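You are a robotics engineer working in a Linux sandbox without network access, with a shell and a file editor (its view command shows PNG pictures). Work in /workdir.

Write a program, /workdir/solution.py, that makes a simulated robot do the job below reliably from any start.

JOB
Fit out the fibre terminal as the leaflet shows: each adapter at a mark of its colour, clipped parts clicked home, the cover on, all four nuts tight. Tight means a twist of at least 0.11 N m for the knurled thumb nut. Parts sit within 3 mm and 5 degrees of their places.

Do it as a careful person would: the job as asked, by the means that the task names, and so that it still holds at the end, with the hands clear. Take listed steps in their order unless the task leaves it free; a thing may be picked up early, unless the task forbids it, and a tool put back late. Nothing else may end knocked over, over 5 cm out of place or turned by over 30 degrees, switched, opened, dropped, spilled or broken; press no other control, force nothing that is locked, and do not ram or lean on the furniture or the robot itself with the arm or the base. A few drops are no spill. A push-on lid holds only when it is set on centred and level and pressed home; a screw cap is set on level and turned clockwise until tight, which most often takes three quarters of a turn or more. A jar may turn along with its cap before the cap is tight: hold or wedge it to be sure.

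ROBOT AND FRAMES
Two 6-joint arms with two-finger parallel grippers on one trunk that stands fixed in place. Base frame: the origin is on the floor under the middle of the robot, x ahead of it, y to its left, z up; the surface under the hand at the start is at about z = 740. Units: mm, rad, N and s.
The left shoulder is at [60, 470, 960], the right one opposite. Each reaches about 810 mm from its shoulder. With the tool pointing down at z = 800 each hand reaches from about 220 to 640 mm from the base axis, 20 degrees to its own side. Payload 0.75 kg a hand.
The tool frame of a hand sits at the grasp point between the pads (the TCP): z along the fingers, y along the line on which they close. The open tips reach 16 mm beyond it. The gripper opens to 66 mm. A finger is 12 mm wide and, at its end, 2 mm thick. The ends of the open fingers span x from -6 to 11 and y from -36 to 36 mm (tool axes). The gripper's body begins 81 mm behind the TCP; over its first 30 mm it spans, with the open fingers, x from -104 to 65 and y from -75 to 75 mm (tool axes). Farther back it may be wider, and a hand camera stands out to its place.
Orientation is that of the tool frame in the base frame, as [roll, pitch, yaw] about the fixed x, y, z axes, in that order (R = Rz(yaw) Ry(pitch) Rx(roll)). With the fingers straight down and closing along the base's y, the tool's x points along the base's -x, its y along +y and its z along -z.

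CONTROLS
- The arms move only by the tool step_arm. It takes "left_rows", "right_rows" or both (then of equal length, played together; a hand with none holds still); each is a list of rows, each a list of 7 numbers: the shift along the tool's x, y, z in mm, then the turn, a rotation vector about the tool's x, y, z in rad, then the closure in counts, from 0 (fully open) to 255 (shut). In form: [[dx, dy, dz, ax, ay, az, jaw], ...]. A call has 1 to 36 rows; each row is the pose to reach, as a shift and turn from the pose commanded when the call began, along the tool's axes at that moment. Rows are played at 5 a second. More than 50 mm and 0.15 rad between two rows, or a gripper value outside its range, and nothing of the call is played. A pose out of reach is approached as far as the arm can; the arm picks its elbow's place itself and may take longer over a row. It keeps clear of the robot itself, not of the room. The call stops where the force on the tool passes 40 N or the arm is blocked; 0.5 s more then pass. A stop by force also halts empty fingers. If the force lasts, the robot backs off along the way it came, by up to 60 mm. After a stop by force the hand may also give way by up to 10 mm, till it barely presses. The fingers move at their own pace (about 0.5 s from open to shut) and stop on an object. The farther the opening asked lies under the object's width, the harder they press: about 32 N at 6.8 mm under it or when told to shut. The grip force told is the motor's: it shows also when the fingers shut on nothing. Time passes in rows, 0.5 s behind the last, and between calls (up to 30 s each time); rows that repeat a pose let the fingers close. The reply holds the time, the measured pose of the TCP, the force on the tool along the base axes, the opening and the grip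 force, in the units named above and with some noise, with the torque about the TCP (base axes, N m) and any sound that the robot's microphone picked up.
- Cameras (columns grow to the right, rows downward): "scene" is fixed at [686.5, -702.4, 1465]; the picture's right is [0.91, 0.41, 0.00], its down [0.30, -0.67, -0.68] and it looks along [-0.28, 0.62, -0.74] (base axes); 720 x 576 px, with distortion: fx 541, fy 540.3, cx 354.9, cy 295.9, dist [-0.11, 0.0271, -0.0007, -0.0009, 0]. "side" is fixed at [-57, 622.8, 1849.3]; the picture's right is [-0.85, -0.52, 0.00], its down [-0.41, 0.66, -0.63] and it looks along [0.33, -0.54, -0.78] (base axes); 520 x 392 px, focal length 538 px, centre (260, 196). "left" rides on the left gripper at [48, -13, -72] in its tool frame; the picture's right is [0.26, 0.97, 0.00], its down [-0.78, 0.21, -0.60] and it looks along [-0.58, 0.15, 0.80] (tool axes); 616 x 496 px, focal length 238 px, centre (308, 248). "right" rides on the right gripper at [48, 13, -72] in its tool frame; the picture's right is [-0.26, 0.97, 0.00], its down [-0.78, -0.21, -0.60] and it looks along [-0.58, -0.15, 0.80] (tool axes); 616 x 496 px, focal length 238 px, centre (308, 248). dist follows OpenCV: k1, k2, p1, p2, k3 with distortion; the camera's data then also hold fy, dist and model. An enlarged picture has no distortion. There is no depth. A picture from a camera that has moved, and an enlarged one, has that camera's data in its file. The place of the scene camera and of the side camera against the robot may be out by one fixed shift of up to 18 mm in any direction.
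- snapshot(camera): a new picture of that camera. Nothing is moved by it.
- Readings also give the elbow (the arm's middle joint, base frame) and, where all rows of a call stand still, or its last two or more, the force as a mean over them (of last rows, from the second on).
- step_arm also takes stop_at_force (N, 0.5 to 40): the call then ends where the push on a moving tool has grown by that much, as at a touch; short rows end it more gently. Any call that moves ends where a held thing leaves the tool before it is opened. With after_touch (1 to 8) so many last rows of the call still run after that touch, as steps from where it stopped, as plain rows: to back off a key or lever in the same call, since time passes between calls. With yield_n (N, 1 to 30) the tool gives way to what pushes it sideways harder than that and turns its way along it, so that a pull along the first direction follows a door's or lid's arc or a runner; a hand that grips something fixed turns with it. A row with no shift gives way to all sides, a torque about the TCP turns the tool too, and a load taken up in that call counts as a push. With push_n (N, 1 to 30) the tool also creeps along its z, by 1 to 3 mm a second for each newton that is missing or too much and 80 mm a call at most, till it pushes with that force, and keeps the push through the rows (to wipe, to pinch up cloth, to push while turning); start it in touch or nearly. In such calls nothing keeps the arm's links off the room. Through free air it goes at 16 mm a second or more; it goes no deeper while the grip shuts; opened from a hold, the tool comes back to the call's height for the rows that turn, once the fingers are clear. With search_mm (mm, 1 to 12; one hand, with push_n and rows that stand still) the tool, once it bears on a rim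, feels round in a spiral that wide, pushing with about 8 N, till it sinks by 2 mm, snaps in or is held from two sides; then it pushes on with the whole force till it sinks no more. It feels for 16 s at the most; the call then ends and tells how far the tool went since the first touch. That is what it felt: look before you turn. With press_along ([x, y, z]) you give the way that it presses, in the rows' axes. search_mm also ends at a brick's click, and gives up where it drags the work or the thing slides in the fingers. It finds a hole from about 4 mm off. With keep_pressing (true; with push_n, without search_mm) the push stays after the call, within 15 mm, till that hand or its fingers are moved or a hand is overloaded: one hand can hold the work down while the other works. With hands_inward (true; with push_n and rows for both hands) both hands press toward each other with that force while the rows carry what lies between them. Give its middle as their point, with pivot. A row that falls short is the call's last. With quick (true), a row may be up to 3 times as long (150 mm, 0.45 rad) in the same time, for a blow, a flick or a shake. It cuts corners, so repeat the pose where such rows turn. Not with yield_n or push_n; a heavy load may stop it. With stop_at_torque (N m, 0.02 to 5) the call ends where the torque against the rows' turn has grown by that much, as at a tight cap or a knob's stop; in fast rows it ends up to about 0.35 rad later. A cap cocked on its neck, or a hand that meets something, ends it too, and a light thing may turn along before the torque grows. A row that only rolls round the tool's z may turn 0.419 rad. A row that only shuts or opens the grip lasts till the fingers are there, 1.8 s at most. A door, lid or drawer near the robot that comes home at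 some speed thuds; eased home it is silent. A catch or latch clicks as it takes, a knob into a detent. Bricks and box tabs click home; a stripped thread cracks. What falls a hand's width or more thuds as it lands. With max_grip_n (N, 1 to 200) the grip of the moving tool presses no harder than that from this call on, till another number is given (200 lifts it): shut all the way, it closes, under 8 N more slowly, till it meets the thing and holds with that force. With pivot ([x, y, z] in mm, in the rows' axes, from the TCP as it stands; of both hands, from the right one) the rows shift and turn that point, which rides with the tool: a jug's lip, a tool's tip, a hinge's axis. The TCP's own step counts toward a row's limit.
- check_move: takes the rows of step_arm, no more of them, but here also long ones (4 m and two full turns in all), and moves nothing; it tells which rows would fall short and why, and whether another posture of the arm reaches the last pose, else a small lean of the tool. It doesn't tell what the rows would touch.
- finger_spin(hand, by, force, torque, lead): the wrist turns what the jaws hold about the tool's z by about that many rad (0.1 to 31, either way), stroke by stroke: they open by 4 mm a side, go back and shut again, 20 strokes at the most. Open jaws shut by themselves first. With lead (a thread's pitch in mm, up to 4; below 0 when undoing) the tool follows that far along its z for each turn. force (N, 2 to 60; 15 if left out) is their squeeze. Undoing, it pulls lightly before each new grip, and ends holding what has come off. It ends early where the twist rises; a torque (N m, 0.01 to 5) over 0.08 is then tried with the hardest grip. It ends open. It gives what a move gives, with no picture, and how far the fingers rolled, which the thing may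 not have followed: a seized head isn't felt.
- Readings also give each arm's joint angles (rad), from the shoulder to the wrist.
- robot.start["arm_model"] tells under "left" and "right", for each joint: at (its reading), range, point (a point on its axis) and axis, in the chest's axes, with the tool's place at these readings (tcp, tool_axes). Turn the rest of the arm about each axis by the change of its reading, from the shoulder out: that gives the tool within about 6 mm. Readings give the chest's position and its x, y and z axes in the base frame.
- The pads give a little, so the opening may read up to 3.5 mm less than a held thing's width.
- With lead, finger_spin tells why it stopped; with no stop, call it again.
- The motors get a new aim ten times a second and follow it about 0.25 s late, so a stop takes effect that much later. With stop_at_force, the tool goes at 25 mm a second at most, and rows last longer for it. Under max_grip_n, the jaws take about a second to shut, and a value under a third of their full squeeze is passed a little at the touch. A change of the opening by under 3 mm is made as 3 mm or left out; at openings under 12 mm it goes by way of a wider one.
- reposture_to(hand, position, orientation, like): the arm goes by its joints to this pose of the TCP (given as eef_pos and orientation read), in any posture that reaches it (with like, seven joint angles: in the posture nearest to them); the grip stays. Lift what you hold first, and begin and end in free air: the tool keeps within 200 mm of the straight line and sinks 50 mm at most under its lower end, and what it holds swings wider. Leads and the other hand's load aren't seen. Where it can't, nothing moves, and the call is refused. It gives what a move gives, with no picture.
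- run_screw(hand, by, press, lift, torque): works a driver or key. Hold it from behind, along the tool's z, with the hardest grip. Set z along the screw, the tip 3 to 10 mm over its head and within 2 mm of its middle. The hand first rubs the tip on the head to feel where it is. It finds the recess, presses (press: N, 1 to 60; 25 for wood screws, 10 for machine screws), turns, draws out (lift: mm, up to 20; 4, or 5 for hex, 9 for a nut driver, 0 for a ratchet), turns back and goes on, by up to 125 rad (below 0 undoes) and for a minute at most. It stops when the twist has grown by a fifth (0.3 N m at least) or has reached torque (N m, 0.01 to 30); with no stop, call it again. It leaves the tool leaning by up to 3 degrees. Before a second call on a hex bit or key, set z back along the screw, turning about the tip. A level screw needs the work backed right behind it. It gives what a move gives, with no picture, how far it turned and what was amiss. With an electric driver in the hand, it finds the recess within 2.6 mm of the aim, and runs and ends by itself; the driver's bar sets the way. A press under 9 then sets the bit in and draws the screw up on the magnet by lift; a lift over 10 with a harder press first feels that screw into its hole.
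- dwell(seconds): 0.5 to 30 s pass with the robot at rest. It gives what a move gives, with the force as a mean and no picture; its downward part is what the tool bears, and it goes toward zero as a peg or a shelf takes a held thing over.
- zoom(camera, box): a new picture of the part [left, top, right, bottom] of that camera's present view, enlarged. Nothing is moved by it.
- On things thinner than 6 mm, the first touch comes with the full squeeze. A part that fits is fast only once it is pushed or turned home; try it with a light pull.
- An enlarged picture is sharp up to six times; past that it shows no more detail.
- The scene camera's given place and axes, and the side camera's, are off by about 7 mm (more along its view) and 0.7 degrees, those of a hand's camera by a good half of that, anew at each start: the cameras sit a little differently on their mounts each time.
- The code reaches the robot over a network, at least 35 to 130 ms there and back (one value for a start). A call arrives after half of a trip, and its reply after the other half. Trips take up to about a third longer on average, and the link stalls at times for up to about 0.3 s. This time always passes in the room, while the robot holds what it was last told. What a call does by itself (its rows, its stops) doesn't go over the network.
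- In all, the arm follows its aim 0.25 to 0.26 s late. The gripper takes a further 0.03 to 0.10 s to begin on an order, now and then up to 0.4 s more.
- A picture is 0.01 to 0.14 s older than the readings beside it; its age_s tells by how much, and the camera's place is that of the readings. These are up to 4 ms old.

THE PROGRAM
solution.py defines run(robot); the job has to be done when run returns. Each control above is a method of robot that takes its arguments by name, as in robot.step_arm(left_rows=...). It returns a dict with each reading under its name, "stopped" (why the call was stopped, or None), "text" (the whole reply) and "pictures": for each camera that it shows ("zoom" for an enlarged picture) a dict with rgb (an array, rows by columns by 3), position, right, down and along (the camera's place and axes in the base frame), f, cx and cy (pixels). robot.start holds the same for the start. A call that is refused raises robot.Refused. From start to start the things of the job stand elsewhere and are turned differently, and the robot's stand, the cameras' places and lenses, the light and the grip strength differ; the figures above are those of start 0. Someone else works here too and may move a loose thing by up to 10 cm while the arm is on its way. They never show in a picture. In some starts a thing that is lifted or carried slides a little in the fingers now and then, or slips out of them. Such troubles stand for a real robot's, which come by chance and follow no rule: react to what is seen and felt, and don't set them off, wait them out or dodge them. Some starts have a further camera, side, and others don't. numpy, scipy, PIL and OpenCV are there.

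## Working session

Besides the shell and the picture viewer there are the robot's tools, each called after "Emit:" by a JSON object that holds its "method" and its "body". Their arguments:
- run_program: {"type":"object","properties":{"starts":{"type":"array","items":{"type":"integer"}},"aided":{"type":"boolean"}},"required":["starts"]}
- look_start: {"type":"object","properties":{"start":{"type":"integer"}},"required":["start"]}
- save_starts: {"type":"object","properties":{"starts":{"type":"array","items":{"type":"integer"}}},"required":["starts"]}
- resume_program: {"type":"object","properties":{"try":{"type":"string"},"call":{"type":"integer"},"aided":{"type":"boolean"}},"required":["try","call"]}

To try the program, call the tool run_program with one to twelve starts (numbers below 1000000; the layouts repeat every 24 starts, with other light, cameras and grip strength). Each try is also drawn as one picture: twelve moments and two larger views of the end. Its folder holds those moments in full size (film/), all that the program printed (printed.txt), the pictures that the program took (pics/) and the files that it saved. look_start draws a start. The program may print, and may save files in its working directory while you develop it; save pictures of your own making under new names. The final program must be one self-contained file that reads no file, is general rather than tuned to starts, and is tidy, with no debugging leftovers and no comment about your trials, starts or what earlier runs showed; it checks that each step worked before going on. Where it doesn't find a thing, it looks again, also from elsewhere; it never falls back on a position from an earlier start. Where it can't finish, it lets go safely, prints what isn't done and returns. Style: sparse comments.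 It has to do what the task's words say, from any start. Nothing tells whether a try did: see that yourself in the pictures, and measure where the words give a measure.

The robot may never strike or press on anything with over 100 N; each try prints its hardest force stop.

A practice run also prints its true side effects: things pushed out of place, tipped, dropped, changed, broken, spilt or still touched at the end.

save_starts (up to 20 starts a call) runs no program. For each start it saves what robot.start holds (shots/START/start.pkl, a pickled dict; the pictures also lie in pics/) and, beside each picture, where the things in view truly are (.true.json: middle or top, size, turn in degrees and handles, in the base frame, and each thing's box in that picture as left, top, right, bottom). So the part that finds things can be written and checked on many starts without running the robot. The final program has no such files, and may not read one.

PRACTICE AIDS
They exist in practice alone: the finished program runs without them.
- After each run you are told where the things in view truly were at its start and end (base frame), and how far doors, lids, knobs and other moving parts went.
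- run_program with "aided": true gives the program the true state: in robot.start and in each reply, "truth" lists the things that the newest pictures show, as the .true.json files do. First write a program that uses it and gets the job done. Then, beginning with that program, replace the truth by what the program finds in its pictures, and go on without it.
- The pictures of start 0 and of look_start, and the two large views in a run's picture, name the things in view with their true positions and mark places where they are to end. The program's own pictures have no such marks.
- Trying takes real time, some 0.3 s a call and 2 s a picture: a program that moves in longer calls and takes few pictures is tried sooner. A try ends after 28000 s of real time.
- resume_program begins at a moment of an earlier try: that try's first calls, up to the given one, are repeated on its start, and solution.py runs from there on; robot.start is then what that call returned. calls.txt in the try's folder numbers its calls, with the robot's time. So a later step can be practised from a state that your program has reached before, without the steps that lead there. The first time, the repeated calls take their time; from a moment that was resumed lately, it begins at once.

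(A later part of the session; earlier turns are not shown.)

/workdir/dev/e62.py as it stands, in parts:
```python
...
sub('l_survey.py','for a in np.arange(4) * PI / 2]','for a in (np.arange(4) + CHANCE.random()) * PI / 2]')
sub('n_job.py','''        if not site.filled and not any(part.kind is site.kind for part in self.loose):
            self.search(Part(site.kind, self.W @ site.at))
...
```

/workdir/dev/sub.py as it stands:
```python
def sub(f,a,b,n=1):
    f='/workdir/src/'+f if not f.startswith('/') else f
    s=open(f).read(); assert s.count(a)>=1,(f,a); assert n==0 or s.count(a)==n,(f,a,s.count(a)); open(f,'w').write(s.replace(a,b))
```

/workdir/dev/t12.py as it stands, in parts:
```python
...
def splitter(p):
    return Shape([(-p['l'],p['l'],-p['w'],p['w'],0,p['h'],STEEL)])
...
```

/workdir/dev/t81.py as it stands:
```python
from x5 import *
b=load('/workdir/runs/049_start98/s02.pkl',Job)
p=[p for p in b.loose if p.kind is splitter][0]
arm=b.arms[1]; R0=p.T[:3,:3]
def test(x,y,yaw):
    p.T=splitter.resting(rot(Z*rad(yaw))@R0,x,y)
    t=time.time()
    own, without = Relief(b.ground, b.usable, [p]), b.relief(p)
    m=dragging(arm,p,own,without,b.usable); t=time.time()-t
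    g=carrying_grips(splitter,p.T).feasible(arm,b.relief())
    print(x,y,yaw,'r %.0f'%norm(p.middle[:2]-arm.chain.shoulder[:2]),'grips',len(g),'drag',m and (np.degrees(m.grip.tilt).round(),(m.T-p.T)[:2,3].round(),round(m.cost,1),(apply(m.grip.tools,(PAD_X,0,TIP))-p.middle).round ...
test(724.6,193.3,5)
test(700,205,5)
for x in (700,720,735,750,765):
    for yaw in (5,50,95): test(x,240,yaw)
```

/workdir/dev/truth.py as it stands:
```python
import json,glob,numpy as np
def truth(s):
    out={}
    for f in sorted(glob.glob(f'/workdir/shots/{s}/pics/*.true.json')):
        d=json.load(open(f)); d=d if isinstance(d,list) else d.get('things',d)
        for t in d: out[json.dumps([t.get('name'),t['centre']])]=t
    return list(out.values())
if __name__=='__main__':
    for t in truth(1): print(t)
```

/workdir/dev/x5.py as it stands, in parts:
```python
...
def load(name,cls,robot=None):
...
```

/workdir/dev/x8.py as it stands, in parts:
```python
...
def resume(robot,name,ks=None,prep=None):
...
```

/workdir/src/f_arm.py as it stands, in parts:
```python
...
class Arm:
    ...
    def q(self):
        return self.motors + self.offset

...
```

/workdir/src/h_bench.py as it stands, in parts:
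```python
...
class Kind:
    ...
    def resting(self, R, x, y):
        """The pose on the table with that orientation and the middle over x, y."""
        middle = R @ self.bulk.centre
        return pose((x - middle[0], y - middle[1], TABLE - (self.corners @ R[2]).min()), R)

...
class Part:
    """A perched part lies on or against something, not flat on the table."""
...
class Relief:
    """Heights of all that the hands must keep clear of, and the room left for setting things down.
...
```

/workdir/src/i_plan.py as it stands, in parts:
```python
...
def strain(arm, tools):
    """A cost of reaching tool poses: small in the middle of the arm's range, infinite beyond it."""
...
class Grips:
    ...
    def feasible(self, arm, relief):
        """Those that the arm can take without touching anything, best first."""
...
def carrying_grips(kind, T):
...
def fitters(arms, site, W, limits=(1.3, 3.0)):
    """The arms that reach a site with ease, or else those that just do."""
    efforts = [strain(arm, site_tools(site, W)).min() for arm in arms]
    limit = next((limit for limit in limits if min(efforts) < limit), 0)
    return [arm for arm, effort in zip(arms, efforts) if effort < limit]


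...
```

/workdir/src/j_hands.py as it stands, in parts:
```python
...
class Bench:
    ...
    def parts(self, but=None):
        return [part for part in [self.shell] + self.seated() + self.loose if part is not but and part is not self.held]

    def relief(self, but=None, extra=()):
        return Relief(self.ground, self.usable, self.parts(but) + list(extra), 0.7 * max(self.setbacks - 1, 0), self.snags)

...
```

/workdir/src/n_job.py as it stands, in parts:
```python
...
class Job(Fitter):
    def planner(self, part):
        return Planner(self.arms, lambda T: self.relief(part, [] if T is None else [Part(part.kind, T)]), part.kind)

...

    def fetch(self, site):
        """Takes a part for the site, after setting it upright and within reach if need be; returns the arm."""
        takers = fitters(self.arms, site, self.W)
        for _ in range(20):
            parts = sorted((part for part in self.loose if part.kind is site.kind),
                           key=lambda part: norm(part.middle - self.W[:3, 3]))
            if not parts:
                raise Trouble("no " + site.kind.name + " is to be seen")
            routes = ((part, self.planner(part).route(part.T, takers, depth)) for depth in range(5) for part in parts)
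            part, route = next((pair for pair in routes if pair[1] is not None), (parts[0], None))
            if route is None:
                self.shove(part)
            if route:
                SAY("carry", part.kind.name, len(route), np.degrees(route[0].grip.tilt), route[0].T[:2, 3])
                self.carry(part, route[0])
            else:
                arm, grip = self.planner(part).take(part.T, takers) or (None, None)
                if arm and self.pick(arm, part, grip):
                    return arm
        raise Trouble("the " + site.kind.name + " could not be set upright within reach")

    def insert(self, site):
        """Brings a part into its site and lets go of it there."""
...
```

```bash
cd /workdir; grep -n "def within_reach" -A8 src/*.py; grep -n "SPLITTER" -A3 src/c_models.py | head -20; cat src/f_arm.py
```

```text
src/f_arm.py:200:def within_reach(q):
src/f_arm.py-201-    """Whether joint angles (one set or a stack) keep clear of the limits and of the arm's singular postures."""
src/f_arm.py-202-    return ((np.abs(q[..., 0]) < 2.0) & (q[..., 1] > -1.3) & (q[..., 1] < 1.19) & (q[..., 2] > FOLD) & (q[..., 2] < 2.75)
src/f_arm.py-203-            & (np.abs(q[..., 3]) < 1.5) & (q[..., 4] > 0.35) & (q[..., 4] < 2.08) & (np.abs(q[..., 5]) < 2.92))
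64:SPLITTER = Shape([(-27.3, 27.3, -5.35, 5.35, 0.3, 14.4, STEEL)] + both([(24, 28, -6, 6, 1, 13.6, SLATE)]))
65:NEAR_SPLITTER = Shape([(-27.4, 27.4, -5.5, 5.5, 0.5, 14.5, STEEL), (-26.6, 26.6, -4.8, 4.8, 14.5, 14.9, GLASS)]
66-                      + both([(24, 27.8, -5.8, 5.8, 0.6, 13.6, STEEL)]))


# ---------------------------------------------------------------- arms

STIFFNESS = np.array([43, 265, 227, 10, 37, 10.4]) * 1e3  # N mm / rad
TIP, OPEN, PAD_X = 16.3, 66.0, 3.3
FOLD = 0.62  # with a straighter elbow, the joints' friction reads as a collision
TABLE = 740.0


def finger(opening, side, levels, margin=0.0):
    """Corners of a finger's tapering cross-section at some heights along the tool's z."""
    rows = []
    for z in levels:
        back = TIP - z
        xs = (-1.6 - 0.362 * back - margin, 8.3 + 0.2 * back + margin)
        ys = (0.1 + 0.102 * back - margin, 1.4 + 0.435 * back + margin)
        rows += [(x, side * (opening / 2 + y), z + margin) for x in xs for y in ys]
    return np.array(rows)


def hand_hull():
    """Points on the shut fingers, and on the rest of the hand: rail, camera and the bulge opposite it."""
    fingers = []
    for z, side in product((TIP, 14, 11, 7) + tuple(range(2, -55, -5)), (-1, 1)):
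        ring = finger(0, side, (z,))[[0, 1, 3, 2]]
        for p, q in zip(ring, np.roll(ring, -1, 0)):
            fingers += list(np.linspace(p, q, int(norm(q - p) / 5.5) + 1, endpoint=False))
    body = [(x, y, -81) for x in (-28, -14, 0, 14, 28) for y in range(-75, 76, 15)]
    lens = ((38, -60), (49, -60), (60, -60), (64, -72), (68, -85), (68, -100))
    bulge = ((-42, -81), (-57, -81), (-72, -81), (-88, -81), (-104, -81), (-104, -100), (-104, -125))
    body += [(x, y, z) for x, z in lens for y in range(-26, 27, 13)]
    body += [(x, y, z) for x, z in bulge for y in range(-32, 33, 16)]
    body += [(x, y, z) for x in (-35, 0, 35) for y in (-35, 0, 35) for z in (-115, -150, -200)]
    return np.array(fingers), np.array(body, float)


FINGERS, BODY = hand_hull()
OPEN_HAND = np.vstack([(FINGERS + np.sign(FINGERS[:, 1:2]) * Y * OPEN / 2)[::2], BODY])
PLATFORM_EDGE = np.array([165, 833])  # x and z of the front edge of the robot's platform


class Trouble(Exception):
    """A step did not work out; the caller looks again and tries anew."""


class Arm:
    """One soft arm. Poses are true ones: its motors' angles plus the offsets found by calibration."""

    def __init__(self, robot, name):
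        self.robot, self.name = robot, name
        self.chain = Chain(robot.start["arm_model"][name], robot.start["chest position"][2])
        self.offset, self.trim = np.zeros(6), np.zeros(6)
        self.jaw, self.load, self.snaps = 0, 0.0, 0
        self.sightings, self.barred, self.drags = [], [], [0.13]
        self.take(robot.start)
        picture = robot.start["pictures"][name]
        self.focal, self.frame = picture["f"], np.array(picture["rgb"].shape[1::-1])
        self.told_mount = inv(self.chain.fk(self.motors)) @ camera_pose(picture)
        self.mount = self.told_mount
        self.aim, self.aim_known = self.motors + self.droop(), False

    def take(self, reply):
        get = lambda key: np.array(reply[self.name + "_" + key])
        tick = rad(0.1)
        q = np.round(get("joint angles")[JOINTS] * self.chain.sign / tick) * tick
        T, weight = self.chain.fk(q), np.repeat([1 / 0.08, 1 / 0.0009], 3)
        R = Rotation.from_euler("xyz", get("orientation")).as_matrix()
        miss = np.r_[get("eef_pos") - T[:3, 3], rotvec(R @ T[:3, :3].T)] * weight
        J = self.chain.jacobian(q) * weight[:, None]
        self.motors = q + np.linalg.solve(J.T @ J + np.eye(6) / 0.0005 ** 2, J.T @ miss)
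        self.force, self.torque = get("contact_force"), get("torque")
        self.opening, self.text = float(get("opening")), reply["text"]
        self.stop = str(reply.get("stopped") or "")
        self.snaps += "snap" in self.text

    @property
    def q(self):
        return self.motors + self.offset

    @property
    def tool(self):
        return self.chain.fk(self.q)

    @property
    def twist(self):
        """The torque with which the wrist turns the tool clockwise."""
        return -self.torque @ self.chain.fk(self.motors)[:3, 2]

    def leeway(self, q):
        """How far the robot believes the hand to be from its platform, for a stack of joint angles."""
        T = self.chain.fk(q - self.offset)[:, :3:2]
        P = OPEN_HAND @ np.swapaxes(T[..., :3], 1, 2) + T[:, None, :, 3]
        return norm(np.maximum(P - PLATFORM_EDGE, 0), axis=2).min(1)

    def droop(self, q=None):
        """How far the commands have to lead the joints to bear the arm's weight."""
        T, points, axes = self.chain.frames(self.q if q is None else q)
        weights = ((2, (points[1] + points[2]) / 2, 17.0), (3, (points[2] + points[3]) / 2, 3.0),
                   (6, apply(T, (-5, 0, -130)), 5.2), (6, T[:3, 3], self.load))
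        torque = np.zeros(6)
        for joints, at, newtons in weights:
            torque[:joints] += (axes * np.cross(at - points, Z * newtons)).sum(1)[:joints]
        return torque / STIFFNESS

    def friction(self, q=None):
        return np.array([5.3, 3 + 520 * abs(self.droop(q)[1]), 6, 2.5, 2.5, 5]) * 1e-3

    def command(self, q, way=0.0):
        """What to tell the motors so that the joints, moving that way, stop at q."""
        return q - self.offset + self.droop(q) + self.trim + self.friction(q) * way

    def play(self, aims, jaw=None, **options):
        """Sends the motors through these joint angles; returns whether all rows were played."""
        if jaw is not None:
            self.jaw = int(np.clip(round(255 * (1 - jaw / OPEN)), 0, 255))
        if not self.aim_known:
            self.anchor()
        steps = [self.aim]
        for aim in np.clip(aims, *self.chain.limits):
            last, count = steps[-1], 0
            while True:
                count += 1
                between = [last + (aim - last) * k / count for k in range(count + 1)]
                poses = [self.chain.fk(q) for q in between]
                gaps = np.array([gap(a, b) for a, b in zip(poses, poses[1:])])
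                rolling = not (aim - last)[:5].any()
                if norm(gaps[:, :3], axis=1).max() < 48 and norm(gaps[:, 3:], axis=1).max() < (0.4 if rolling else 0.145):
                    break
            steps += between[1:]
        steps = steps[1:]
        while steps:
            origin, count = self.chain.fk(self.aim), 0
            while count < min(len(steps), 36) and np.abs(steps[count] - self.aim)[[0, 3, 4, 5]].sum() < 2.9:
                count += 1
            rows = [gap(origin, self.chain.fk(q)).tolist() + [self.jaw] for q in steps[:count]]
            reply = self.robot.step_arm(**{self.name + "_rows": rows}, **options)
            self.take(reply)
            barred = "short" in self.text or "would meet" in self.text
            if barred or reply["stopped"]:
                self.barred += [self.q] * barred
                self.aim, self.aim_known = self.command(self.q), False
                return False
            self.aim, steps = steps[count - 1], steps[count:]
        return True

    def anchor(self):
        """Makes the commanded pose a known one again, in free air."""
        aim = np.clip(self.command(self.q), *self.chain.limits)
        T = self.chain.fk(aim)
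        self.take(self.robot.reposture_to(
            hand=self.name, position=T[:3, 3].tolist(),
            orientation=Rotation.from_matrix(T[:3, :3]).as_euler("xyz").tolist(),
            like=np.insert(aim * self.chain.sign, 2, 0).tolist()))
        self.aim, self.aim_known = aim, True

    def glide(self, path, jaw=None, rest=True, **options):
        """Follows joint angles, with each joint's friction taken up ahead of the motion and let go at its end."""
        path = [self.q] + list(path)
        ways = [np.clip((b - a) / 0.002, -1, 1) for a, b in zip(path, path[1:])]
        aims = [self.command(path[0], 0.7 * ways[0])] + [self.command(q, way) for q, way in zip(path[1:], ways)]
        return self.play(aims + ([aims[-1], self.command(path[-1])] if rest else []), jaw, **options)

    def stay(self, rows=1, jaw=None):
        return self.play([self.aim] * rows, jaw)

    def lead(self, force, q=None):
        """The lead of the commands with which the fingertips push with that force."""
        q = self.q if q is None else q
        return self.chain.jacobian(q, apply(self.chain.fk(q), Z * TIP))[:3].T @ force / STIFFNESS

    def line(self, T, step=30.0):
        start = self.tool
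        d = gap(start, T)
        count = int(max(norm(d[:3]) / step, norm(d[3:]) / 0.13)) + 1
        return [self.chain.ik(nudge(start, d * k / count)) for k in range(1, count + 1)]

    def slide(self, T, step=30.0, jaw=None, **options):
        return self.glide(self.line(T, step), jaw, **options)

    def settle_over(self, T, points, tolerance, tries):
        """Comes down on T until these points of the tool land over their places; returns the aim that does it."""
        aim = T
        for attempt in range(tries):
            if not self.glide([self.chain.ik(shifted(aim, Z * h)) for h in (7, 7, 3.5, 0)]):
                raise Trouble("the arm was stopped on its way down")
            miss = apply(self.tool, points) - apply(T, points)
            SAY("   dry", gap(T, self.tool) * [1, 1, 1, 57, 57, 57])
            if norm(miss[:, :2], axis=1).max() < tolerance:
                break
            aim = nudge(aim, (0.9 if attempt == 0 else 0.6) * gap(self.tool, T) * [1, 1, 1, 0, 0, 1])
        return aim


def camera_pose(picture):
    u, _, v = np.linalg.svd(np.c_[picture["right"], picture["down"], picture["along"]])
    return pose(picture["position"], u @ v)


def within_reach(q):
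    """Whether joint angles (one set or a stack) keep clear of the limits and of the arm's singular postures."""
    return ((np.abs(q[..., 0]) < 2.0) & (q[..., 1] > -1.3) & (q[..., 1] < 1.19) & (q[..., 2] > FOLD) & (q[..., 2] < 2.75)
            & (np.abs(q[..., 3]) < 1.5) & (q[..., 4] > 0.35) & (q[..., 4] < 2.08) & (np.abs(q[..., 5]) < 2.92))
```

```bash
cd /workdir; grep -n "def push" -B1 -A16 src/m_seat.py; cd dev; time python3 t81.py; ls ../runs/050*; ls ../runs/050*/film | head -30
```

```text
82-
83:    def push(self, arm, aim, force, aside=np.zeros(3)):
84-        """The command that bears down with that force from a little under the tool's present height."""
85-        sunk = shifted(aim, aside + Z * (arm.tool[2, 3] - 2.5 - aim[2, 3]))
86-        way = np.clip((arm.chain.ik(shifted(aim, 2 * aside - Z * 6)) - arm.chain.ik(aim)) / 0.002, -1, 1)
87-        return arm.command(arm.chain.ik(sunk), way) + arm.lead(-Z * force)
88-
89-    def wriggle(self, arm, aim):
90-        """Eases a part that has caught high up and bears down on it again from other sides; returns whether it sinks."""
91-        caught = arm.tool[2, 3]
92-        aim = shifted(aim, Z * (caught - aim[2, 3]))
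93-        tip = pose(apply(aim, Z * TIP))
94-        for lean, k, sign in product((0, 1), (0, 1), (1, -1)):
95-            axis = sign * self.W[:3, k]
96-            moved = tip @ turned(axis, rad(3)) @ inv(tip) @ aim if lean else shifted(aim, 1.5 * axis)
97-            arm.glide([arm.chain.ik(shifted(moved, Z * 2.5))] * 2, rest=False)
98-            for _ in range(2):
99-                arm.play([self.push(arm, moved, 3)] * 2)
724.6 193.3 5 r 720 grips 0 drag (np.float64(-44.0), array([-20., -20.]), np.float64(32.5), array([0. , 0. , 8.8])) 0.9s
700 205 5 r 693 grips 9 drag (np.float64(-30.0), array([-28.,   0.]), np.float64(27.1), array([0. , 0. , 7.8])) 1.1s
700 240 5 r 680 grips 3 drag (np.float64(-38.0), array([-26.,  11.]), np.float64(26.8), array([0. , 0. , 8.4])) 1.1s
700 240 50 r 680 grips 14 drag (np.float64(-38.0), array([-26.,  11.]), np.float64(26.8), array([0. , 0. , 8.4])) 0.8s
700 240 95 r 680 grips 28 drag (np.float64(-38.0), array([-26.,  11.]), np.float64(26.8), array([0. , 0. , 8.4])) 0.9s
720 240 5 r 699 grips 0 drag (np.float64(-44.0), array([-28.,   0.]), np.float64(29.6), array([-3. ,  0. ,  8.8])) 0.6s
720 240 50 r 699 grips 0 drag (np.float64(-44.0), array([-28.,   0.]), np.float64(29.6), array([-3. ,  0. ,  8.8])) 0.4s
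720 240 95 r 699 grips 0 drag (np.float64(-44.0), array([-28.,   0.]), np.float64(29.6), array([-3. ,  0. ,  8.8])) 0.6s
735 240 5 r 713 grips 0 drag (np.float64(-44.0), array([-28.,   0.]), np.float64(33.2), array([ -4. , -16.2,   8.8])) 0.4s
735 240 50 r 713 grips 0 drag None 0.4s
735 240 95 r 713 grips 0 drag (np.float64(-44.0), array([-28.,   0.]), np.float64(32.6), array([-16.2,   4. ,   8.8])) 0.4s
750 240 5 r 727 grips 0 drag None 0.6s
750 240 50 r 727 grips 0 drag None 0.5s
750 240 95 r 727 grips 0 drag None 0.5s
765 240 5 r 742 grips 0 drag None 0.5s
765 240 50 r 742 grips 0 drag None 0.5s
765 240 95 r 742 grips 0 drag None 0.5s
calls.txt
dbg
film
film.png
pics
printed.txt
s02.pkl
solution.py
00_0s.png
01_80s.png
02_112s.png
03_168s.png
04_252s.png
05_319s.png
06_444s.png
07_551s.png
08_758s.png
09_1043s.png
10_1157s.png
11_1346s.png
real	0m13.081s
user	0m10.936s
sys	0m2.149s
```

```bash
cd /workdir/dev; cat x5.py | head -30; cat > t82.py <<'E'
from x5 import *
import x5
b=load('/workdir/runs/049_start98/s02.pkl',Job)
p=[p for p in b.loose if p.kind is splitter][0]
arm=b.arms[1]; R0=p.T[:3,:3]
print(p.T.round(2), arm.chain.upper, arm.chain.fore, arm.chain.hand, arm.chain.limits.round(2), arm.chain.crook)
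G=strain.__globals__
def wr(q4,fold,q1):
    def within_reach(q):
        return ((np.abs(q[..., 0]) < 2.0) & (q[..., 1] > -1.3) & (q[..., 1] < q1) & (q[..., 2] > fold) & (q[..., 2] < 2.75)
            & (np.abs(q[..., 3]) < 1.5) & (q[..., 4] > q4) & (q[..., 4] < 2.08) & (np.abs(q[..., 5]) < 2.92))
    G['within_reach']=within_reach
flatrel=Relief(np.full_like(b.ground,TABLE),b.usable*0+1,[])
for lim in ((0.35,0.62,1.19),(0.2,0.62,1.19),(0.2,0.62,1.24),(0.2,0.5,1.24),(0.1,0.62,1.24)):
    wr(*lim); out=[]
    for yaw in (-25,0,20,45,65):
        best=None
        for r in range(670,770,5):
            x,y=arm.chain.shoulder[:2]+r*np.array([np.cos(-0.4),np.sin(-0.4)])
            T=splitter.resting(rot(Z*rad(yaw))@R0,x,y)
            rel=Relief(np.full_like(b.ground,TABLE),b.usable*0+1,[Part(splitter,T)])
            g=carrying_grips(splitter,T).feasible(arm,rel)
            if len(g): best=(r,int(np.degrees(g[0].tilt)),arm.chain.ik(g[0].tools)[1:5].round(2).tolist())
        out.append(best)
    print(lim); [print('   ',o) for o in out]
E
time python3 t82.py
```

```text
from lib import *
import traceback,copy,time
Arm.heard=lambda a:[l for l in a.text.split('\n') if not l.startswith(('left','right','time','chest','stops so'))]
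class Proxy:
    def __init__(s,r,n=0): s._r=r; s.n=n; s.start=r.start; s.Refused=r.Refused; s.t=0
    def __getattr__(s,k):
        f=getattr(s._r,k)
        def g(**a):
            s.n+=1; r=f(**a); s.t=r.get('time_s',s.t)
            if r.get('stopped') or k in('finger_spin',) or 'heard' in r['text'] or 'short' in r['text'] or 'would meet' in r['text']:
                SAY('  [%d %s]'%(s.n,k),[l for l in r['text'].split('\n') if 'short' in l or 'meet' in l or not l.startswith(('left','right','time','chest','stops so'))])
            return r
        return g
def save(b,name):
    r=b.robot; b.robot=None
    for a in b.arms: a.robot=None; a.sightings=[]
    b.calls=r.n
    kinds={id(k):k.name for k in LOOSE+(shell_kind,)}
    class P(pickle.Pickler):
        def persistent_id(s,o): return kinds.get(id(o))
    g,u=b.ground,b.usable
    import gzip
    with gzip.open(name,'wb',compresslevel=1) as f: P(f).dump(b.__dict__)
    b.robot=r
    for a in b.arms: a.robot=r
def load(name,cls,robot=None):
    import gzip
    kinds={k.name:k for k in LOOSE+(shell_kind,)}
    class U(pickle.Unpickler):
        def persistent_load(s,i): return kinds[i]
[[  0.29   0.     0.96 622.64]
 [  0.96  -0.    -0.29 170.44]
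 [  0.     1.    -0.   746.  ]
 [  0.     0.     0.     1.  ]] 305.8378982402279 300.00163332888707 199.6572312740012 [[-3.04 -1.81  0.04 -3.04 -1.82 -3.04]
 [ 3.04  1.21  3.1   3.04  2.19  3.04]] 0.1959889109372719
(0.35, 0.62, 1.19)
    (725, -49, [1.19, 0.82, -0.77, 0.4])
    (720, -45, [1.17, 0.82, 0.26, 0.38])
    (720, -45, [1.17, 0.81, 0.34, 0.4])
    (735, 40, [1.19, 0.76, -0.1, 0.48])
    (740, -45, [1.19, 0.78, -0.05, 0.39])
(0.2, 0.62, 1.19)
    (730, -49, [1.17, 0.85, -0.2, 0.25])
    (730, -49, [1.18, 0.82, -0.55, 0.31])
    (730, -49, [1.19, 0.82, 0.59, 0.33])
    (740, -49, [1.17, 0.87, -0.4, 0.26])
    (745, -49, [1.18, 0.85, -0.23, 0.25])
(0.2, 0.62, 1.24)
    (740, -49, [1.22, 0.74, -0.17, 0.31])
    (740, -49, [1.24, 0.72, 0.43, 0.35])
    (740, -49, [1.23, 0.72, -0.39, 0.34])
    (750, -49, [1.22, 0.76, -0.33, 0.31])
    (755, -49, [1.23, 0.74, -0.19, 0.31])
(0.2, 0.5, 1.24)
    (740, -49, [1.22, 0.74, -0.17, 0.31])
    (740, -49, [1.24, 0.72, 0.43, 0.35])
    (740, -49, [1.23, 0.72, -0.39, 0.34])
    (750, -49, [1.22, 0.76, -0.33, 0.31])
    (755, -49, [1.23, 0.74, -0.19, 0.31])
(0.1, 0.62, 1.24)
    (740, -49, [1.22, 0.74, -0.17, 0.31])
    (740, -49, [1.24, 0.72, 0.43, 0.35])
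    (740, -49, [1.23, 0.72, -0.39, 0.34])
    (750, -49, [1.22, 0.76, -0.33, 0.31])
    (755, -49, [1.23, 0.74, -0.19, 0.31])
real	0m24.753s
user	0m24.071s
sys	0m0.845s
```

```bash
cd /workdir/dev; cat > t83.py <<'E'
from x5 import *
b=load('/workdir/runs/049_start98/s02.pkl',Job)
p=[p for p in b.loose if p.kind is splitter][0]
rel=b.relief()
im=np.clip((rel.fine-TABLE)*2.5,0,255).astype(np.uint8)
im2=np.clip((rel.coarse-TABLE)*2.5,0,255).astype(np.uint8)
rgb=np.dstack([im,im2,b.usable*90]).astype(np.uint8)
rgb=rgb[::-1,::-1].copy()
def px(x,y): return (1599-int(y+800),899-int(x))
cv2.circle(rgb,px(724.6,193.3),4,(255,255,255),-1)
cv2.circle(rgb,px(60,470),720,(255,255,255),1)
cv2.imwrite('/tmp/rel.png',rgb[50:750,200:1400,::-1])
E
python3 t83.py; ls ../runs/050*/dbg | head; grep -n "ground" ../src/k_spot.py ../src/l_survey.py
```

```text
001.jpg
001.pkl
002.jpg
002.pkl
003.jpg
003.pkl
004.jpg
004.pkl
005.jpg
005.pkl
../src/k_spot.py:41:def spot(view, kind, rests, open_ground):
../src/k_spot.py:50:            seeds = view.ground(np.argwhere(labels == k)[:, ::-1] * step, TABLE + 0.55 * size[2])
../src/k_spot.py:51:            seeds = seeds[open_ground(seeds)]
../src/k_spot.py:112:    novel = (view.masks[material][0][::3, ::3] > explained) * region(view.ground(uv, TABLE + 12))
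../src/k_spot.py:148:    handles = np.vstack([view.ground(uv, TABLE + height) for height in (36, 48, 60, 72)])
../src/k_spot.py:154:        middle = flat(*view.ground(view.size / 2, TABLE), yaw)
../src/l_survey.py:96:        self.set_ground(flat(560, 0), 2000, 75)
../src/l_survey.py:102:            self.set_ground(flat(self.W[0, 3] + 160, 0), 2000, 60)
../src/l_survey.py:111:    def set_ground(self, leaflet, width, unknown):
../src/l_survey.py:116:        self.ground[:] = TABLE + np.maximum(slope, unknown)
../src/l_survey.py:117:        self.ground[:PLATFORM_X] = PLATFORM_TOP + unknown / 3
../src/l_survey.py:149:        def open_ground(P):
../src/l_survey.py:151:            hidden = (look_up(known, sight) > np.maximum(sight[..., 2], self.ground.min()) + 1).any(1)
../src/l_survey.py:155:                 for fit in spot(view, kind, rests_of(kind, fallen), open_ground)]
../src/l_survey.py:183:        lines = [view.ground(uv, levels) for uv in strays(view, kind, cramped)]
../src/l_survey.py:258:        self.set_ground(*leaflet, 45)
../src/l_survey.py:270:        self.set_ground(*leaflet, 0)
```

View /tmp/rel.png

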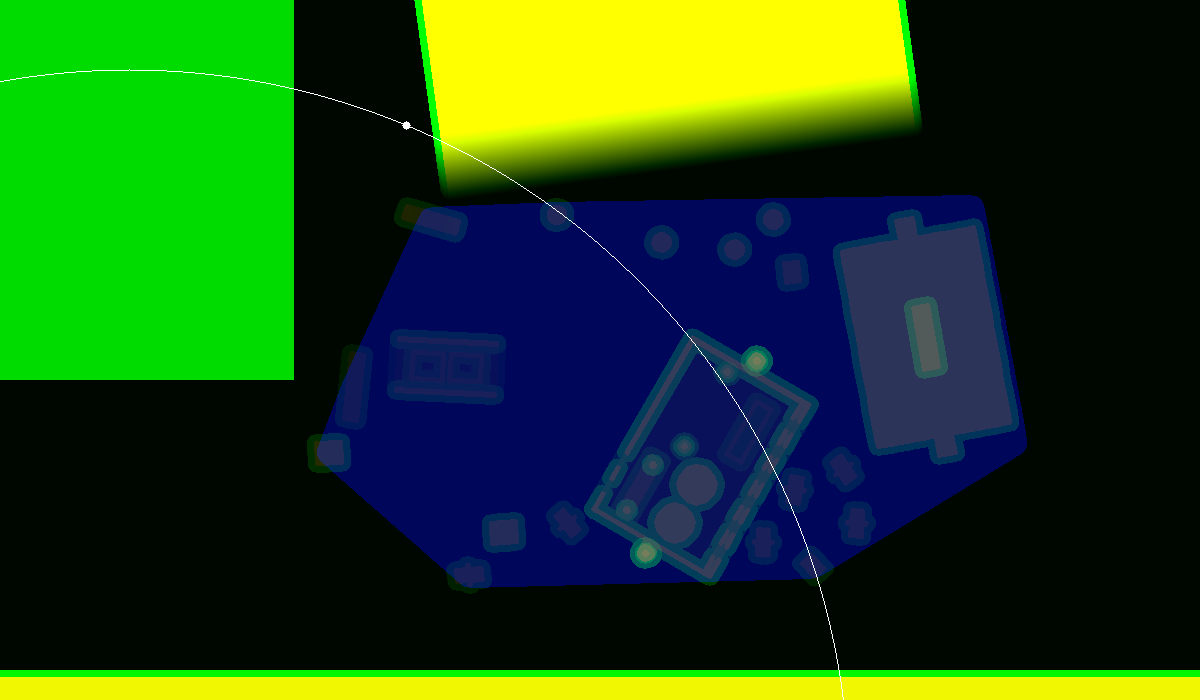

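```bash
cd /workdir; grep -n "within_reach" src/*.py; cp -r src bak/src_ctx16a; cp bak/src_ctx15b/i_plan.py src/i_plan.py; cat dev/x8.py; cat dev/sub.py; sed -n 195,290p src/l_survey.py
```

```text
src/f_arm.py:200:def within_reach(q):
src/i_plan.py:25:    cost[~within_reach(q)] = np.inf
from x5 import *
import lib
from truth import truth
def mark(b,site):
    k=b.sites.index(site); save(b,'s%02d.pkl'%k); SAY('=== site',k,site.kind.name,'call',b.robot.n,'t',b.robot.t,'real',time.time()-T0,'cpu',time.process_time(),'rss',__import__('resource').getrusage(0).ru_maxrss//1024)
lib.MARK_STEP=mark
T0=time.time()
def full(robot):
    try: lib.run(Proxy(robot))
    except Exception: traceback.print_exc(file=sys.stdout)
    import resource
    SAY('END real',time.time()-T0,'cpu',time.process_time(),'rss',resource.getrusage(0).ru_maxrss//1024); print('\n'*1500)
def resume(robot,name,ks=None,prep=None):
    try:
        b=load(name,Job,robot)
        if prep: prep(b)
        for k,site in enumerate(b.sites):
            if not site.done and (ks is None or k in ks): mark(b,site); b.persist(b.install,site)
        b.finish()
    except Exception: traceback.print_exc(file=sys.stdout)
    SAY('END real',time.time()-T0); print('\n'*1500)
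def which(robot):
    p=np.array(robot.start['right_eef_pos'])
    for d in glob.glob('/workdir/shots/*'):
        s=pickle.load(open(d+'/start.pkl','rb'))
        if norm(np.array(s['right_eef_pos'])-p)<1.5 and norm(np.array(s['left_eef_pos'])-robot.start['left_eef_pos'])<1.5: return int(d.split('/')[-1])
class Clumsy(Proxy):
    """drops held parts on purpose"""
    job=None; rate=0.3; rng=np.random.default_rng(5); last=-99
    def step_arm(s,**a):
        f=Proxy.__getattr__(s,'step_arm'); j=s.job
        key=[k for k in a if k.endswith('_rows')][0]; rows=a[key]
        if j and j.held is not None and j.held.kind not in (shell_kind,) and len(rows)>9 and key.startswith(j.hand.name) and norm(rows[-1][:2])>60 and (s.n>s.last+100 and s.rng.random()<s.rate if s.kinds is None else j.held.kind.name in s.kinds and norm(j.hand.tool[:2,3]-j.W[:2,3])>100):
            k=int(s.rng.uniform(0.45,0.95)*len(rows)); s.last=s.n
            if s.kinds is not None: s.kinds.remove(j.held.kind.name)
            wide=int(255*(1-min(j.hand.opening+14,66)/66))
            r=f(**{key:rows[:k-2]+[x[:6]+[wide] for x in rows[k-2:k]]+[rows[k-1][:6]+[wide]]})
            r=f(**{key:[[0]*6+[255]]*3})
            r['stopped']='the held thing left the tool'
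            SAY('INJECTED drop',j.held.kind.name,'row',k,'of',len(rows),r[j.hand.name+'_eef_pos'],'in shell',apply(inv(j.W),r[j.hand.name+'_eef_pos']))
            return r
        return f(**a)
def mixed(clumsy):
    def run(robot):
        w=which(robot); SAY('start',w)
        if w not in clumsy: return full(robot)
        p=Clumsy(robot); p.kinds=clumsy[w]; p.rng=np.random.default_rng(w); init=Job.__init__
        def spy(s,r): init(s,r); p.job=s
        Job.__init__=spy
        try: lib.run(p)
        except Exception: traceback.print_exc(file=sys.stdout)
        SAY('END real',time.time()-T0); print('\n'*1500)
    return run
def sub(f,a,b,n=1):
    f='/workdir/src/'+f if not f.startswith('/') else f
    s=open(f).read(); assert s.count(a)>=1,(f,a); assert n==0 or s.count(a)==n,(f,a,s.count(a)); open(f,'w').write(s.replace(a,b))
        for fit in filter(None, self.tumbled_fits(view, last, under_last, relief)):
            part = Part(kind, fit.world)
            part.perched = not (lies_flat(kind, part.T) and self.outside_shell(part))
            part.T = part.T if part.perched else levelled(kind, part.T)
            hull = apply(part.T, kind.hull)
            over = hull[:, 2] - look_up(relief.fine, hull)
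            colour = filled(view, kind, part.T, view.masks[kind.shape.material[0]][-1])
            SAY("  tumbled", kind.name, fit.support, part.middle, part.T[2, :3], part.perched, colour, over.min(), np.mean(over < -10))
            if (over.min() < 9 and np.mean(over < -10) < 0.35
                    and all(norm(part.middle - other.middle) > kind.shape.size.min() / 2 for other in self.parts()[1:])):
                found.append((fit.support * min(colour / 0.65, 1) - 0.06, part))
                if found[-1][0] > 0.74:
                    break
        return found

    def missing(self):
        kinds = [part.kind for part in self.loose + self.seated()]
        return [kind for kind in LOOSE if kinds.count(kind) < kind.count]

    def adopt(self, candidates, least):
        for support, part in sorted(candidates, key=lambda c: -c[0]):
            doubts = sum(other.kind is part.kind and overlap(part, other) for other in self.mirages)
            rivals = [other for other in self.loose if other.kind is part.kind or not part.perched]
            if support > least + 0.07 * doubts and part.kind in self.missing() and not any(overlap(part, o) for o in rivals):
                self.loose.append(part)
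                SAY("found", part.kind.name, support, part.middle, part.T[2, :3])

    def tiles(self, xs, reach):
        """Points to look at that cover the bench, in a winding order."""
        return [np.array([x, self.centre_y + y, TABLE]) for k, y in enumerate(range(-reach, reach + 1, 200))
                for x in xs[::(-1) ** k]]

    def search(self, last):
        """Looks for a missing part round where it last was, then in the shell and all over the bench."""
        kind, near, candidates = last.kind, np.r_[last.middle[:2], TABLE], []
        ring = [near + 90 * rot(Z * a)[0] for a in (np.arange(4) + CHANCE.random()) * PI / 2]
        tiles = sorted(self.tiles(*COARSE) + self.tiles(*FINE), key=lambda point: norm(point - near))
        for k, point in enumerate([near] + ring + [self.W[:3, 3]] + tiles):
            view = self.overlook(point, 300 if k < 6 else 370, 0.31 + kind.radius / 500) if kind in self.missing() else None
            if view is not None:
                candidates += self.second_looks(self.lying(view, [kind], True), True)
                self.adopt(candidates, 0.72)
                if kind in self.missing() and k < 6:
                    candidates += self.perching(view, last, k == 0)
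                    self.adopt(candidates, 0.72)
        self.adopt(candidates, 0.62)
        if kind in self.missing():
            self.mirages = []
        for part in self.loose:
            if part.kind is kind and not part.perched:
                cv2.circle(self.usable, cells(part.middle).tolist(), 12, 1, -1)

    def recheck(self, point):
        """Marks the parts round a point that no longer lie where they did."""
        found = self.outlook(self.arms, np.r_[point[:2], TABLE], 300)
        if found is not None:
            self.travel(*found, jaw=OPEN)
            for part in self.loose:
                if norm((part.middle - point)[:2]) < 130 and self.sight_part(found[0], part) is None:
                    part.lost = True

    def survey(self):
        self.centre_y, leaflet = self.W[1, 3], self.find_leaflet()
        self.set_ground(*leaflet, 45)
        views = (self.overlook(point, 400) for point in self.tiles(*COARSE))
        candidates = [found for view in views if view for found in self.lying(view, LOOSE)]
        self.adopt(candidates, 0.8)
        doubtful = [np.r_[part.middle[:2], TABLE] for _, part in sorted(candidates, key=lambda c: -c[0])
                    if part.kind in self.missing() and not any(overlap(part, other) for other in self.loose)]
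        for point in doubtful[:4] + self.tiles(*FINE):
            view = self.overlook(point, 350) if self.missing() else None
            if view is not None:
                candidates += self.second_looks(self.lying(view, self.missing()))
                self.adopt(candidates, 0.8)
        self.adopt(candidates, 0.62)
        self.set_ground(*leaflet, 0)
        on_table = np.vstack([apply(part.T, cover.hull) if part.kind is cover else part.middle for part in self.parts()])
        cv2.fillConvexPoly(self.usable, cv2.convexHull(cells(on_table).copy()), 1)
        self.usable = cv2.dilate(self.usable, disc(12))


def blueness_of_marks(view, T):
    """How much bluer than green each slot's mark looks; not a number where it is hidden."""
    marks, eye = np.array([(x, MARK_Y, 4.05) for x in SLOTS]), inv(T)[:3, 3]
    uv = view.project(apply(T, marks))
    colours = view.sample(uv[None])[0]
    return np.where(view.shows(uv) & (SHELL.cast(eye, marks - eye)[2] == MARK), colours[:, 2] - colours[:, 1], np.nan)


def adapters_for(blueness):
    """The kind of adapter that each slot's mark asks for."""
    if np.isnan(blueness).all(0).any():
        raise Trouble("a slot's mark was never in view")
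    rank = np.argsort(np.argsort(-np.nanmedian(blueness, 0)))
    SAY("marks", np.nanmedian(blueness, 0), np.isfinite(blueness).sum(0))
    return [blue_adapter if r < blue_adapter.count else green_adapter for r in rank]
```

```bash
cd /workdir/dev; python3 - <<'E'
from sub import sub
sub('f_arm.py','''def within_reach(q):
    """Whether joint angles (one set or a stack) keep clear of the limits and of the arm's singular postures."""
''','''def within_reach(q, least_bend):
    """Whether joint angles (one set or a stack) keep clear of the limits and of the arm's singular postures."""
''')
sub('f_arm.py','(q[..., 4] > 0.35)','(q[..., 4] > least_bend)')
sub('f_arm.py','''        self.jaw, self.load, self.snaps = 0, 0.0, 0
''','''        self.jaw, self.load, self.snaps, self.least_bend = 0, 0.0, 0, WRIST_BENDS[0]
''')
sub('f_arm.py','''TABLE = 740.0
''','''WRIST_BENDS = 0.35, 0.2  # the least as a rule, and for a part at the end of the reach
TABLE = 740.0
''')
sub('i_plan.py','cost[~within_reach(q)] = np.inf','cost[~within_reach(q, arm.least_bend)] = np.inf')
sub('n_job.py','''    def fetch(self, site):
''','''    def handiest(self, parts, takers):
        """The part that needs the fewest moves before it can be fitted, and these moves if there are any."""
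        for bend, depth, part in product(WRIST_BENDS, range(5), parts):
            for arm in self.arms:
                arm.least_bend = bend
            route = self.planner(part).route(part.T, takers, depth)
            if route is not None:
                return part, route
        return parts[0], None

    def fetch(self, site):
''')
sub('n_job.py','''            routes = ((part, self.planner(part).route(part.T, takers, depth)) for depth in range(5) for part in parts)
            part, route = next((pair for pair in routes if pair[1] is not None), (parts[0], None))
''','''            part, route = self.handiest(parts, takers)
''')
E
cat > t84.py <<'E'
from x5 import *
b=load('/workdir/runs/049_start98/s02.pkl',Job)
for a in b.arms: a.least_bend=0.35
p=[p for p in b.loose if p.kind is splitter][0]
R0=p.T[:3,:3]
takers=fitters(b.arms,b.sites[2],b.W)
for x,y,yaw in ((724.6,193.3,5),(723,194,0),(730,194,5),(735,194,5),(724,193,15),(724,193,-10)):
    p.T=splitter.resting(rot(Z*rad(yaw))@R0,x,y); t=time.time()
    part,route=b.handiest([p],takers)
    print(x,y,yaw,route and [(m.arm.name,np.degrees(m.grip.tilt).round(),m.T[:2,3].round(),m.arm.chain.ik(m.grip.tools).round(2)) for m in route],b.arms[0].least_bend,round(time.time()-t,1))
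E
python3 t84.py; grep -n "splitter" ../runs/049_start98/printed.txt | head -30
```

```text
724.6 193.3 5 [('left', np.float64(-49.0), array([394.,  27.]), array([-0.37,  1.13,  0.94, -0.4 ,  0.22,  0.28])), ('right', np.float64(30.0), array([ 356., -292.]), array([0.91, 0.82, 1.45, 0.46, 0.42, 2.39]))] 0.2 1.5
723 194 0 [('left', np.float64(-45.0), array([395.,  27.]), array([-0.34,  1.18,  0.81, -0.46,  0.43,  0.61])), ('right', np.float64(30.0), array([ 356., -292.]), array([0.93, 0.81, 1.47, 0.36, 0.38, 2.57]))] 0.35 0.7
730 194 5 [('left', np.float64(-49.0), array([394.,  27.]), array([-0.37,  1.15,  0.9 , -0.37,  0.24,  0.26])), ('right', np.float64(30.0), array([ 356., -292.]), array([0.91, 0.82, 1.45, 0.46, 0.42, 2.39]))] 0.2 1.5
735 194 5 [('left', np.float64(-49.0), array([394.,  27.]), array([-0.36,  1.17,  0.85, -0.35,  0.26,  0.23])), ('right', np.float64(30.0), array([ 356., -292.]), array([0.91, 0.82, 1.45, 0.46, 0.42, 2.39]))] 0.2 1.3
724 193 15 [('left', np.float64(-49.0), array([438.,  15.]), array([-0.33,  1.15,  0.91, -0.76,  0.32,  0.74])), ('right', np.float64(-38.0), array([ 500., -208.]), array([ 0.71,  1.  ,  1.12,  0.81,  0.86, -1.58]))] 0.2 1.5
724 193 -10 [('left', np.float64(-49.0), array([465.,  -9.]), array([-0.36,  1.13,  0.94, -0.49,  0.23,  0.75])), ('right', np.float64(-38.0), array([ 356., -256.]), array([ 0.7 ,  0.89,  1.35,  0.89,  0.55, -1.42]))] 0.2 1.5
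46:found splitter 0.90 [629.68 168.34 746.  ] [ 0.  1. -0.]
136:=== site 2 splitter call 186 t 506.50 real 734.81 cpu 137.05 rss 331
137:carry splitter 2 -24.00 [394.72  26.83]
138:Trying again: the splitter is not where it should be
140:  tumbled splitter 0.30 [639.09 179.19 750.06] [-0.84  0.53  0.11] True 0.00 -17.44 0.14
141:  second look splitter 0.59 0.79 [723.93 193.25 747.05]
142:found splitter 0.73 [725.03 193.27 746.  ] [0. 1. 0.]
143:Trying again: the splitter cannot be taken as it lies
145:  second look splitter 0.75 0.81 [725.42 193.44 746.  ]
146:found splitter 0.79 [724.88 193.53 746.  ] [0. 1. 0.]
147:Trying again: the splitter cannot be taken as it lies
149:  second look splitter 0.79 0.81 [725.3  193.55 746.  ]
150:found splitter 0.80 [724.59 193.67 746.  ] [-0.  1.  0.]
151:Trying again: the splitter cannot be taken as it lies
154:  second look splitter 0.79 0.80 [725.06 193.4  746.  ]
155:found splitter 0.80 [724.68 193.47 746.  ] [0. 1. 0.]
156:Trying again: the splitter cannot be taken as it lies
158:  second look splitter 0.79 0.80 [725.14 193.33 746.  ]
159:found splitter 0.80 [725.   193.39 746.  ] [-0.  1. -0.]
160:Trying again: the splitter cannot be taken as it lies
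162:  second look splitter 0.80 0.81 [725.09 193.41 746.  ]
163:found splitter 0.80 [724.68 193.5  746.  ] [0. 1. 0.]
164:Trying again: the splitter cannot be taken as it lies
166:  second look splitter 0.78 0.82 [725.2 193.5 746. ]
167:found splitter 0.81 [724.86 193.48 746.  ] [0. 1. 0.]
168:Trying again: the splitter cannot be taken as it lies
171:  second look splitter 0.80 0.81 [725.15 193.3  746.  ]
172:found splitter 0.81 [724.62 193.35 746.  ] [-0.  1.  0.]
173:Trying again: the splitter cannot be taken as it lies
175:  second look splitter 0.81 0.81 [725.25 193.29 746.  ]
```

```bash
cd /workdir; cat > solution.py <<'E'
import sys; sys.path.insert(0,'/workdir/dev')
from x8 import resume
def prep(b):
    for a in b.arms: a.least_bend=0.35
def run(robot): resume(robot,'/workdir/runs/049_start98/s02.pkl',[2],prep)
E
```

```text
(no output)
```

Emit:
{"method": "resume_program", "body": {"try": "049_start98", "call": 186}}

```text
start 98: the program ran to its end; ended at 680 s after 88 calls; force stops 0; side effects: none; picture: runs/051_start98/film.png
truly, at the start (base frame, mm): terminal shell middle [460.0, -70.0, 764.0], turned -90.0 degrees; cable clamp middle [459.0, 245.0, 744.0], turned -6.0 degrees; splice deck middle [480.0, 153.0, 745.0], turned -93.0 degrees; clear terminal cover middle [509.0, -326.0, 757.0], turned 10.0 degrees; blue adapter middle [271.0, 131.0, 745.0], turned -174.0 degrees; blue adapter middle [357.0, -194.0, 745.0], turned 82.0 degrees; green adapter middle [320.0, -97.0, 745.0], turned 107.0 degrees; green adapter middle [324.0, -255.0, 745.0], turned -94.0 degrees; blue adapter middle [305.0, -163.0, 745.0], turned -90.0 degrees; green adapter middle [324.0, 33.0, 745.0], turned -50.0 degrees; cable grommet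 middle [575.0, -191.0, 746.0], turned 5.0 degrees; cable grommet middle [280.0, -212.0, 746.0], turned -136.0 degrees; fibre spool middle [329.0, 193.0, 748.0], turned 162.0 degrees; fibre spool middle [400.0, 119.0, 748.0], turned 104.0 degrees; splitter module middle [627.0, 169.0, 746.0], turned 73.0 degrees; knurled thumb nut middle [631.0, 44.0, 747.0], turned -54.0 degrees
truly, at the end (base frame, mm): terminal shell middle [390.0, -100.0, 764.0], turned -30.0 degrees; cable clamp middle [459.0, 245.0, 744.0], turned -6.0 degrees; splice deck middle [480.0, 153.0, 745.0], turned -93.0 degrees; clear terminal cover middle [509.0, -326.0, 757.0], turned 10.0 degrees; blue adapter middle [271.0, 131.0, 745.0], turned -174.0 degrees; blue adapter middle [357.0, -194.0, 745.0], turned 82.0 degrees; green adapter middle [378.0, -243.0, 745.0], turned 124.0 degrees; green adapter middle [324.0, -255.0, 745.0], turned -94.0 degrees; blue adapter middle [305.0, -163.0, 745.0], turned -90.0 degrees; green adapter middle [324.0, 33.0, 745.0], turned -50.0 degrees; cable grommet middle [575.0, -191.0, 746.0], turned 5.0 degrees; cable grommet middle [280.0, -212.0, 746.0], turned -136.0 degrees; fibre spool middle [363.0, -96.0, 753.0], turned -26.0 degrees; fibre spool middle [325.0, -74.0, 753.0], turned -164.0 degrees; splitter module middle [416.0, -148.0, 752.0], turned -30.0 degrees; knurled thumb nut middle [631.0, 44.0, 747.0], turned -54.0 degrees
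 0.03  0.03]
  held 0.84 0.85 [-0.03  0.3   0.06  0.73  0.07  0.35] [ 0.16  0.36 -0.19  1.11 -0.24  0.42]
   dry [ 0.05 -1.46  0.7   0.16  0.07 -0.07]
   dry [-0.01  0.09  1.92  0.33 -0.01 -0.17]
  tap [-0.45  1.37  5.97] entry 5.80 [-1.4 -1.4  8.7] []
  tap2 [-0.52  1.39  5.84]
  shell 0.90 634 [ 0.07  0.08 -0.03  0.   -0.02 -0.02]
  held 0.85 0.88 [-0.07  0.07  0.02  0.3   0.36  0.17] [-0.18  0.11  0.18  0.31  0.59  0.12]
   dry [-0.04 -1.5   0.43  0.09 -0.1  -0.11]
   dry [ 0.02 -0.48  1.55  0.38 -0.   -0.04]
   dry [-0.59  1.94 -1.5  -0.12 -0.06  0.07]
   dry [-0.26  0.04 -0.65  0.09 -0.09 -0.01]
  tap [-0.54  1.16  6.29] entry 5.80 [-0.4  0.4  6. ] []
  tap2 [ 0.88 -0.41  2.37]
   F 4 [ 0.68 -0.12  1.99] [-4.8 -3.4 11. ] []
   F 8 [ 0.61 -0.05  1.83] [-2.7 -1.8 15. ] []
  [270 step_arm] ['heard: snap']
   F 12 [ 0.44 -0.24  0.92] [-0.7 -0.6 18.1] ['heard: snap']
  let go 36.90 37.00 [6.59 9.02 9.08 9.12 3.67]
  shell 0.82 954 [-0.11 -0.11  0.04  0.04  0.02 -0.11]
END real 219.69
```

```bash
cd /workdir; grep -v "dry\|held\|  shell" runs/051_start98/printed.txt | grep -v '^$' | head -50; python3 dev/build.py; wc solution.py
```

```text
=== site 2 splitter call 186 t 0 real 0.53 cpu 0.74 rss 101
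carry splitter 2 -24.00 [394.72  26.83]
Trying again: the splitter is not where it should be
  at call 190
  tumbled splitter 0.37 [659.7  133.79 757.85] [0.53 0.19 0.83] True 0.34 -41.53 0.31
  tumbled splitter 0.53 [637.8  41.1 741.7] [-0.81  0.31  0.49] True 1.00 -30.99 0.42
  tumbled splitter 0.75 [500.02 147.36 751.  ] [ 0.09 -0.13  0.99] True 1.00 -8.13 0.00
  tumbled splitter 0.76 [501.05 171.55 752.44] [ 0.08 -0.13  0.99] True 0.91 -6.34 0.00
  second look splitter 0.52 0.38 [610.11 424.39 746.  ]
  second look splitter 0.80 0.76 [725.26 193.54 746.  ]
found splitter 0.77 [724.26 193.53 746.  ] [-0.  1. -0.]
carry splitter 2 -49.00 [394.11  27.04]
  down [-0.18 -0.64  0.18]
  down [-0.18 -0.64  0.18]
pick splitter left miss [-0.23 -0.64 -0.  ] z 0.40 change [0.23 0.   0.28]
  opening 56.20 56.00
  let go 66.00 66.00 [2.75 2.75 2.75 2.75 2.76]
carry splitter 1 30.00 [ 356. -292.]
  down [1.55 0.58 0.45]
  down [1.55 0.58 0.45]
pick splitter right miss [1.1  1.31 0.11] z 0.90 change [1.2  0.   2.58]
  opening 55.00 56.00
  let go 66.00 66.00 [3.39 3.39 3.39 3.39 3.39]
  down [-0.67 -1.25  0.48]
  down [-0.67 -1.25  0.48]
pick splitter right miss [ 0.97 -1.03 -0.48] z 1.33 change [ 0.32 -0.56 -0.  ]
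  opening 11.00 12.00
  tap [-0.97  1.61  6.35] entry 5.80 [-5.1 -5.8  7.5] []
  tap2 [-1.16  1.74  6.18]
  tap [-0.45  1.37  5.97] entry 5.80 [-1.4 -1.4  8.7] []
  tap2 [-0.52  1.39  5.84]
  tap [-0.54  1.16  6.29] entry 5.80 [-0.4  0.4  6. ] []
  tap2 [ 0.88 -0.41  2.37]
   F 4 [ 0.68 -0.12  1.99] [-4.8 -3.4 11. ] []
   F 8 [ 0.61 -0.05  1.83] [-2.7 -1.8 15. ] []
  [270 step_arm] ['heard: snap']
   F 12 [ 0.44 -0.24  0.92] [-0.7 -0.6 18.1] ['heard: snap']
  let go 36.90 37.00 [6.59 9.02 9.08 9.12 3.67]
END real 219.69
2462 lines; longest 131
unused run
  2461  16669 127813 solution.py
```

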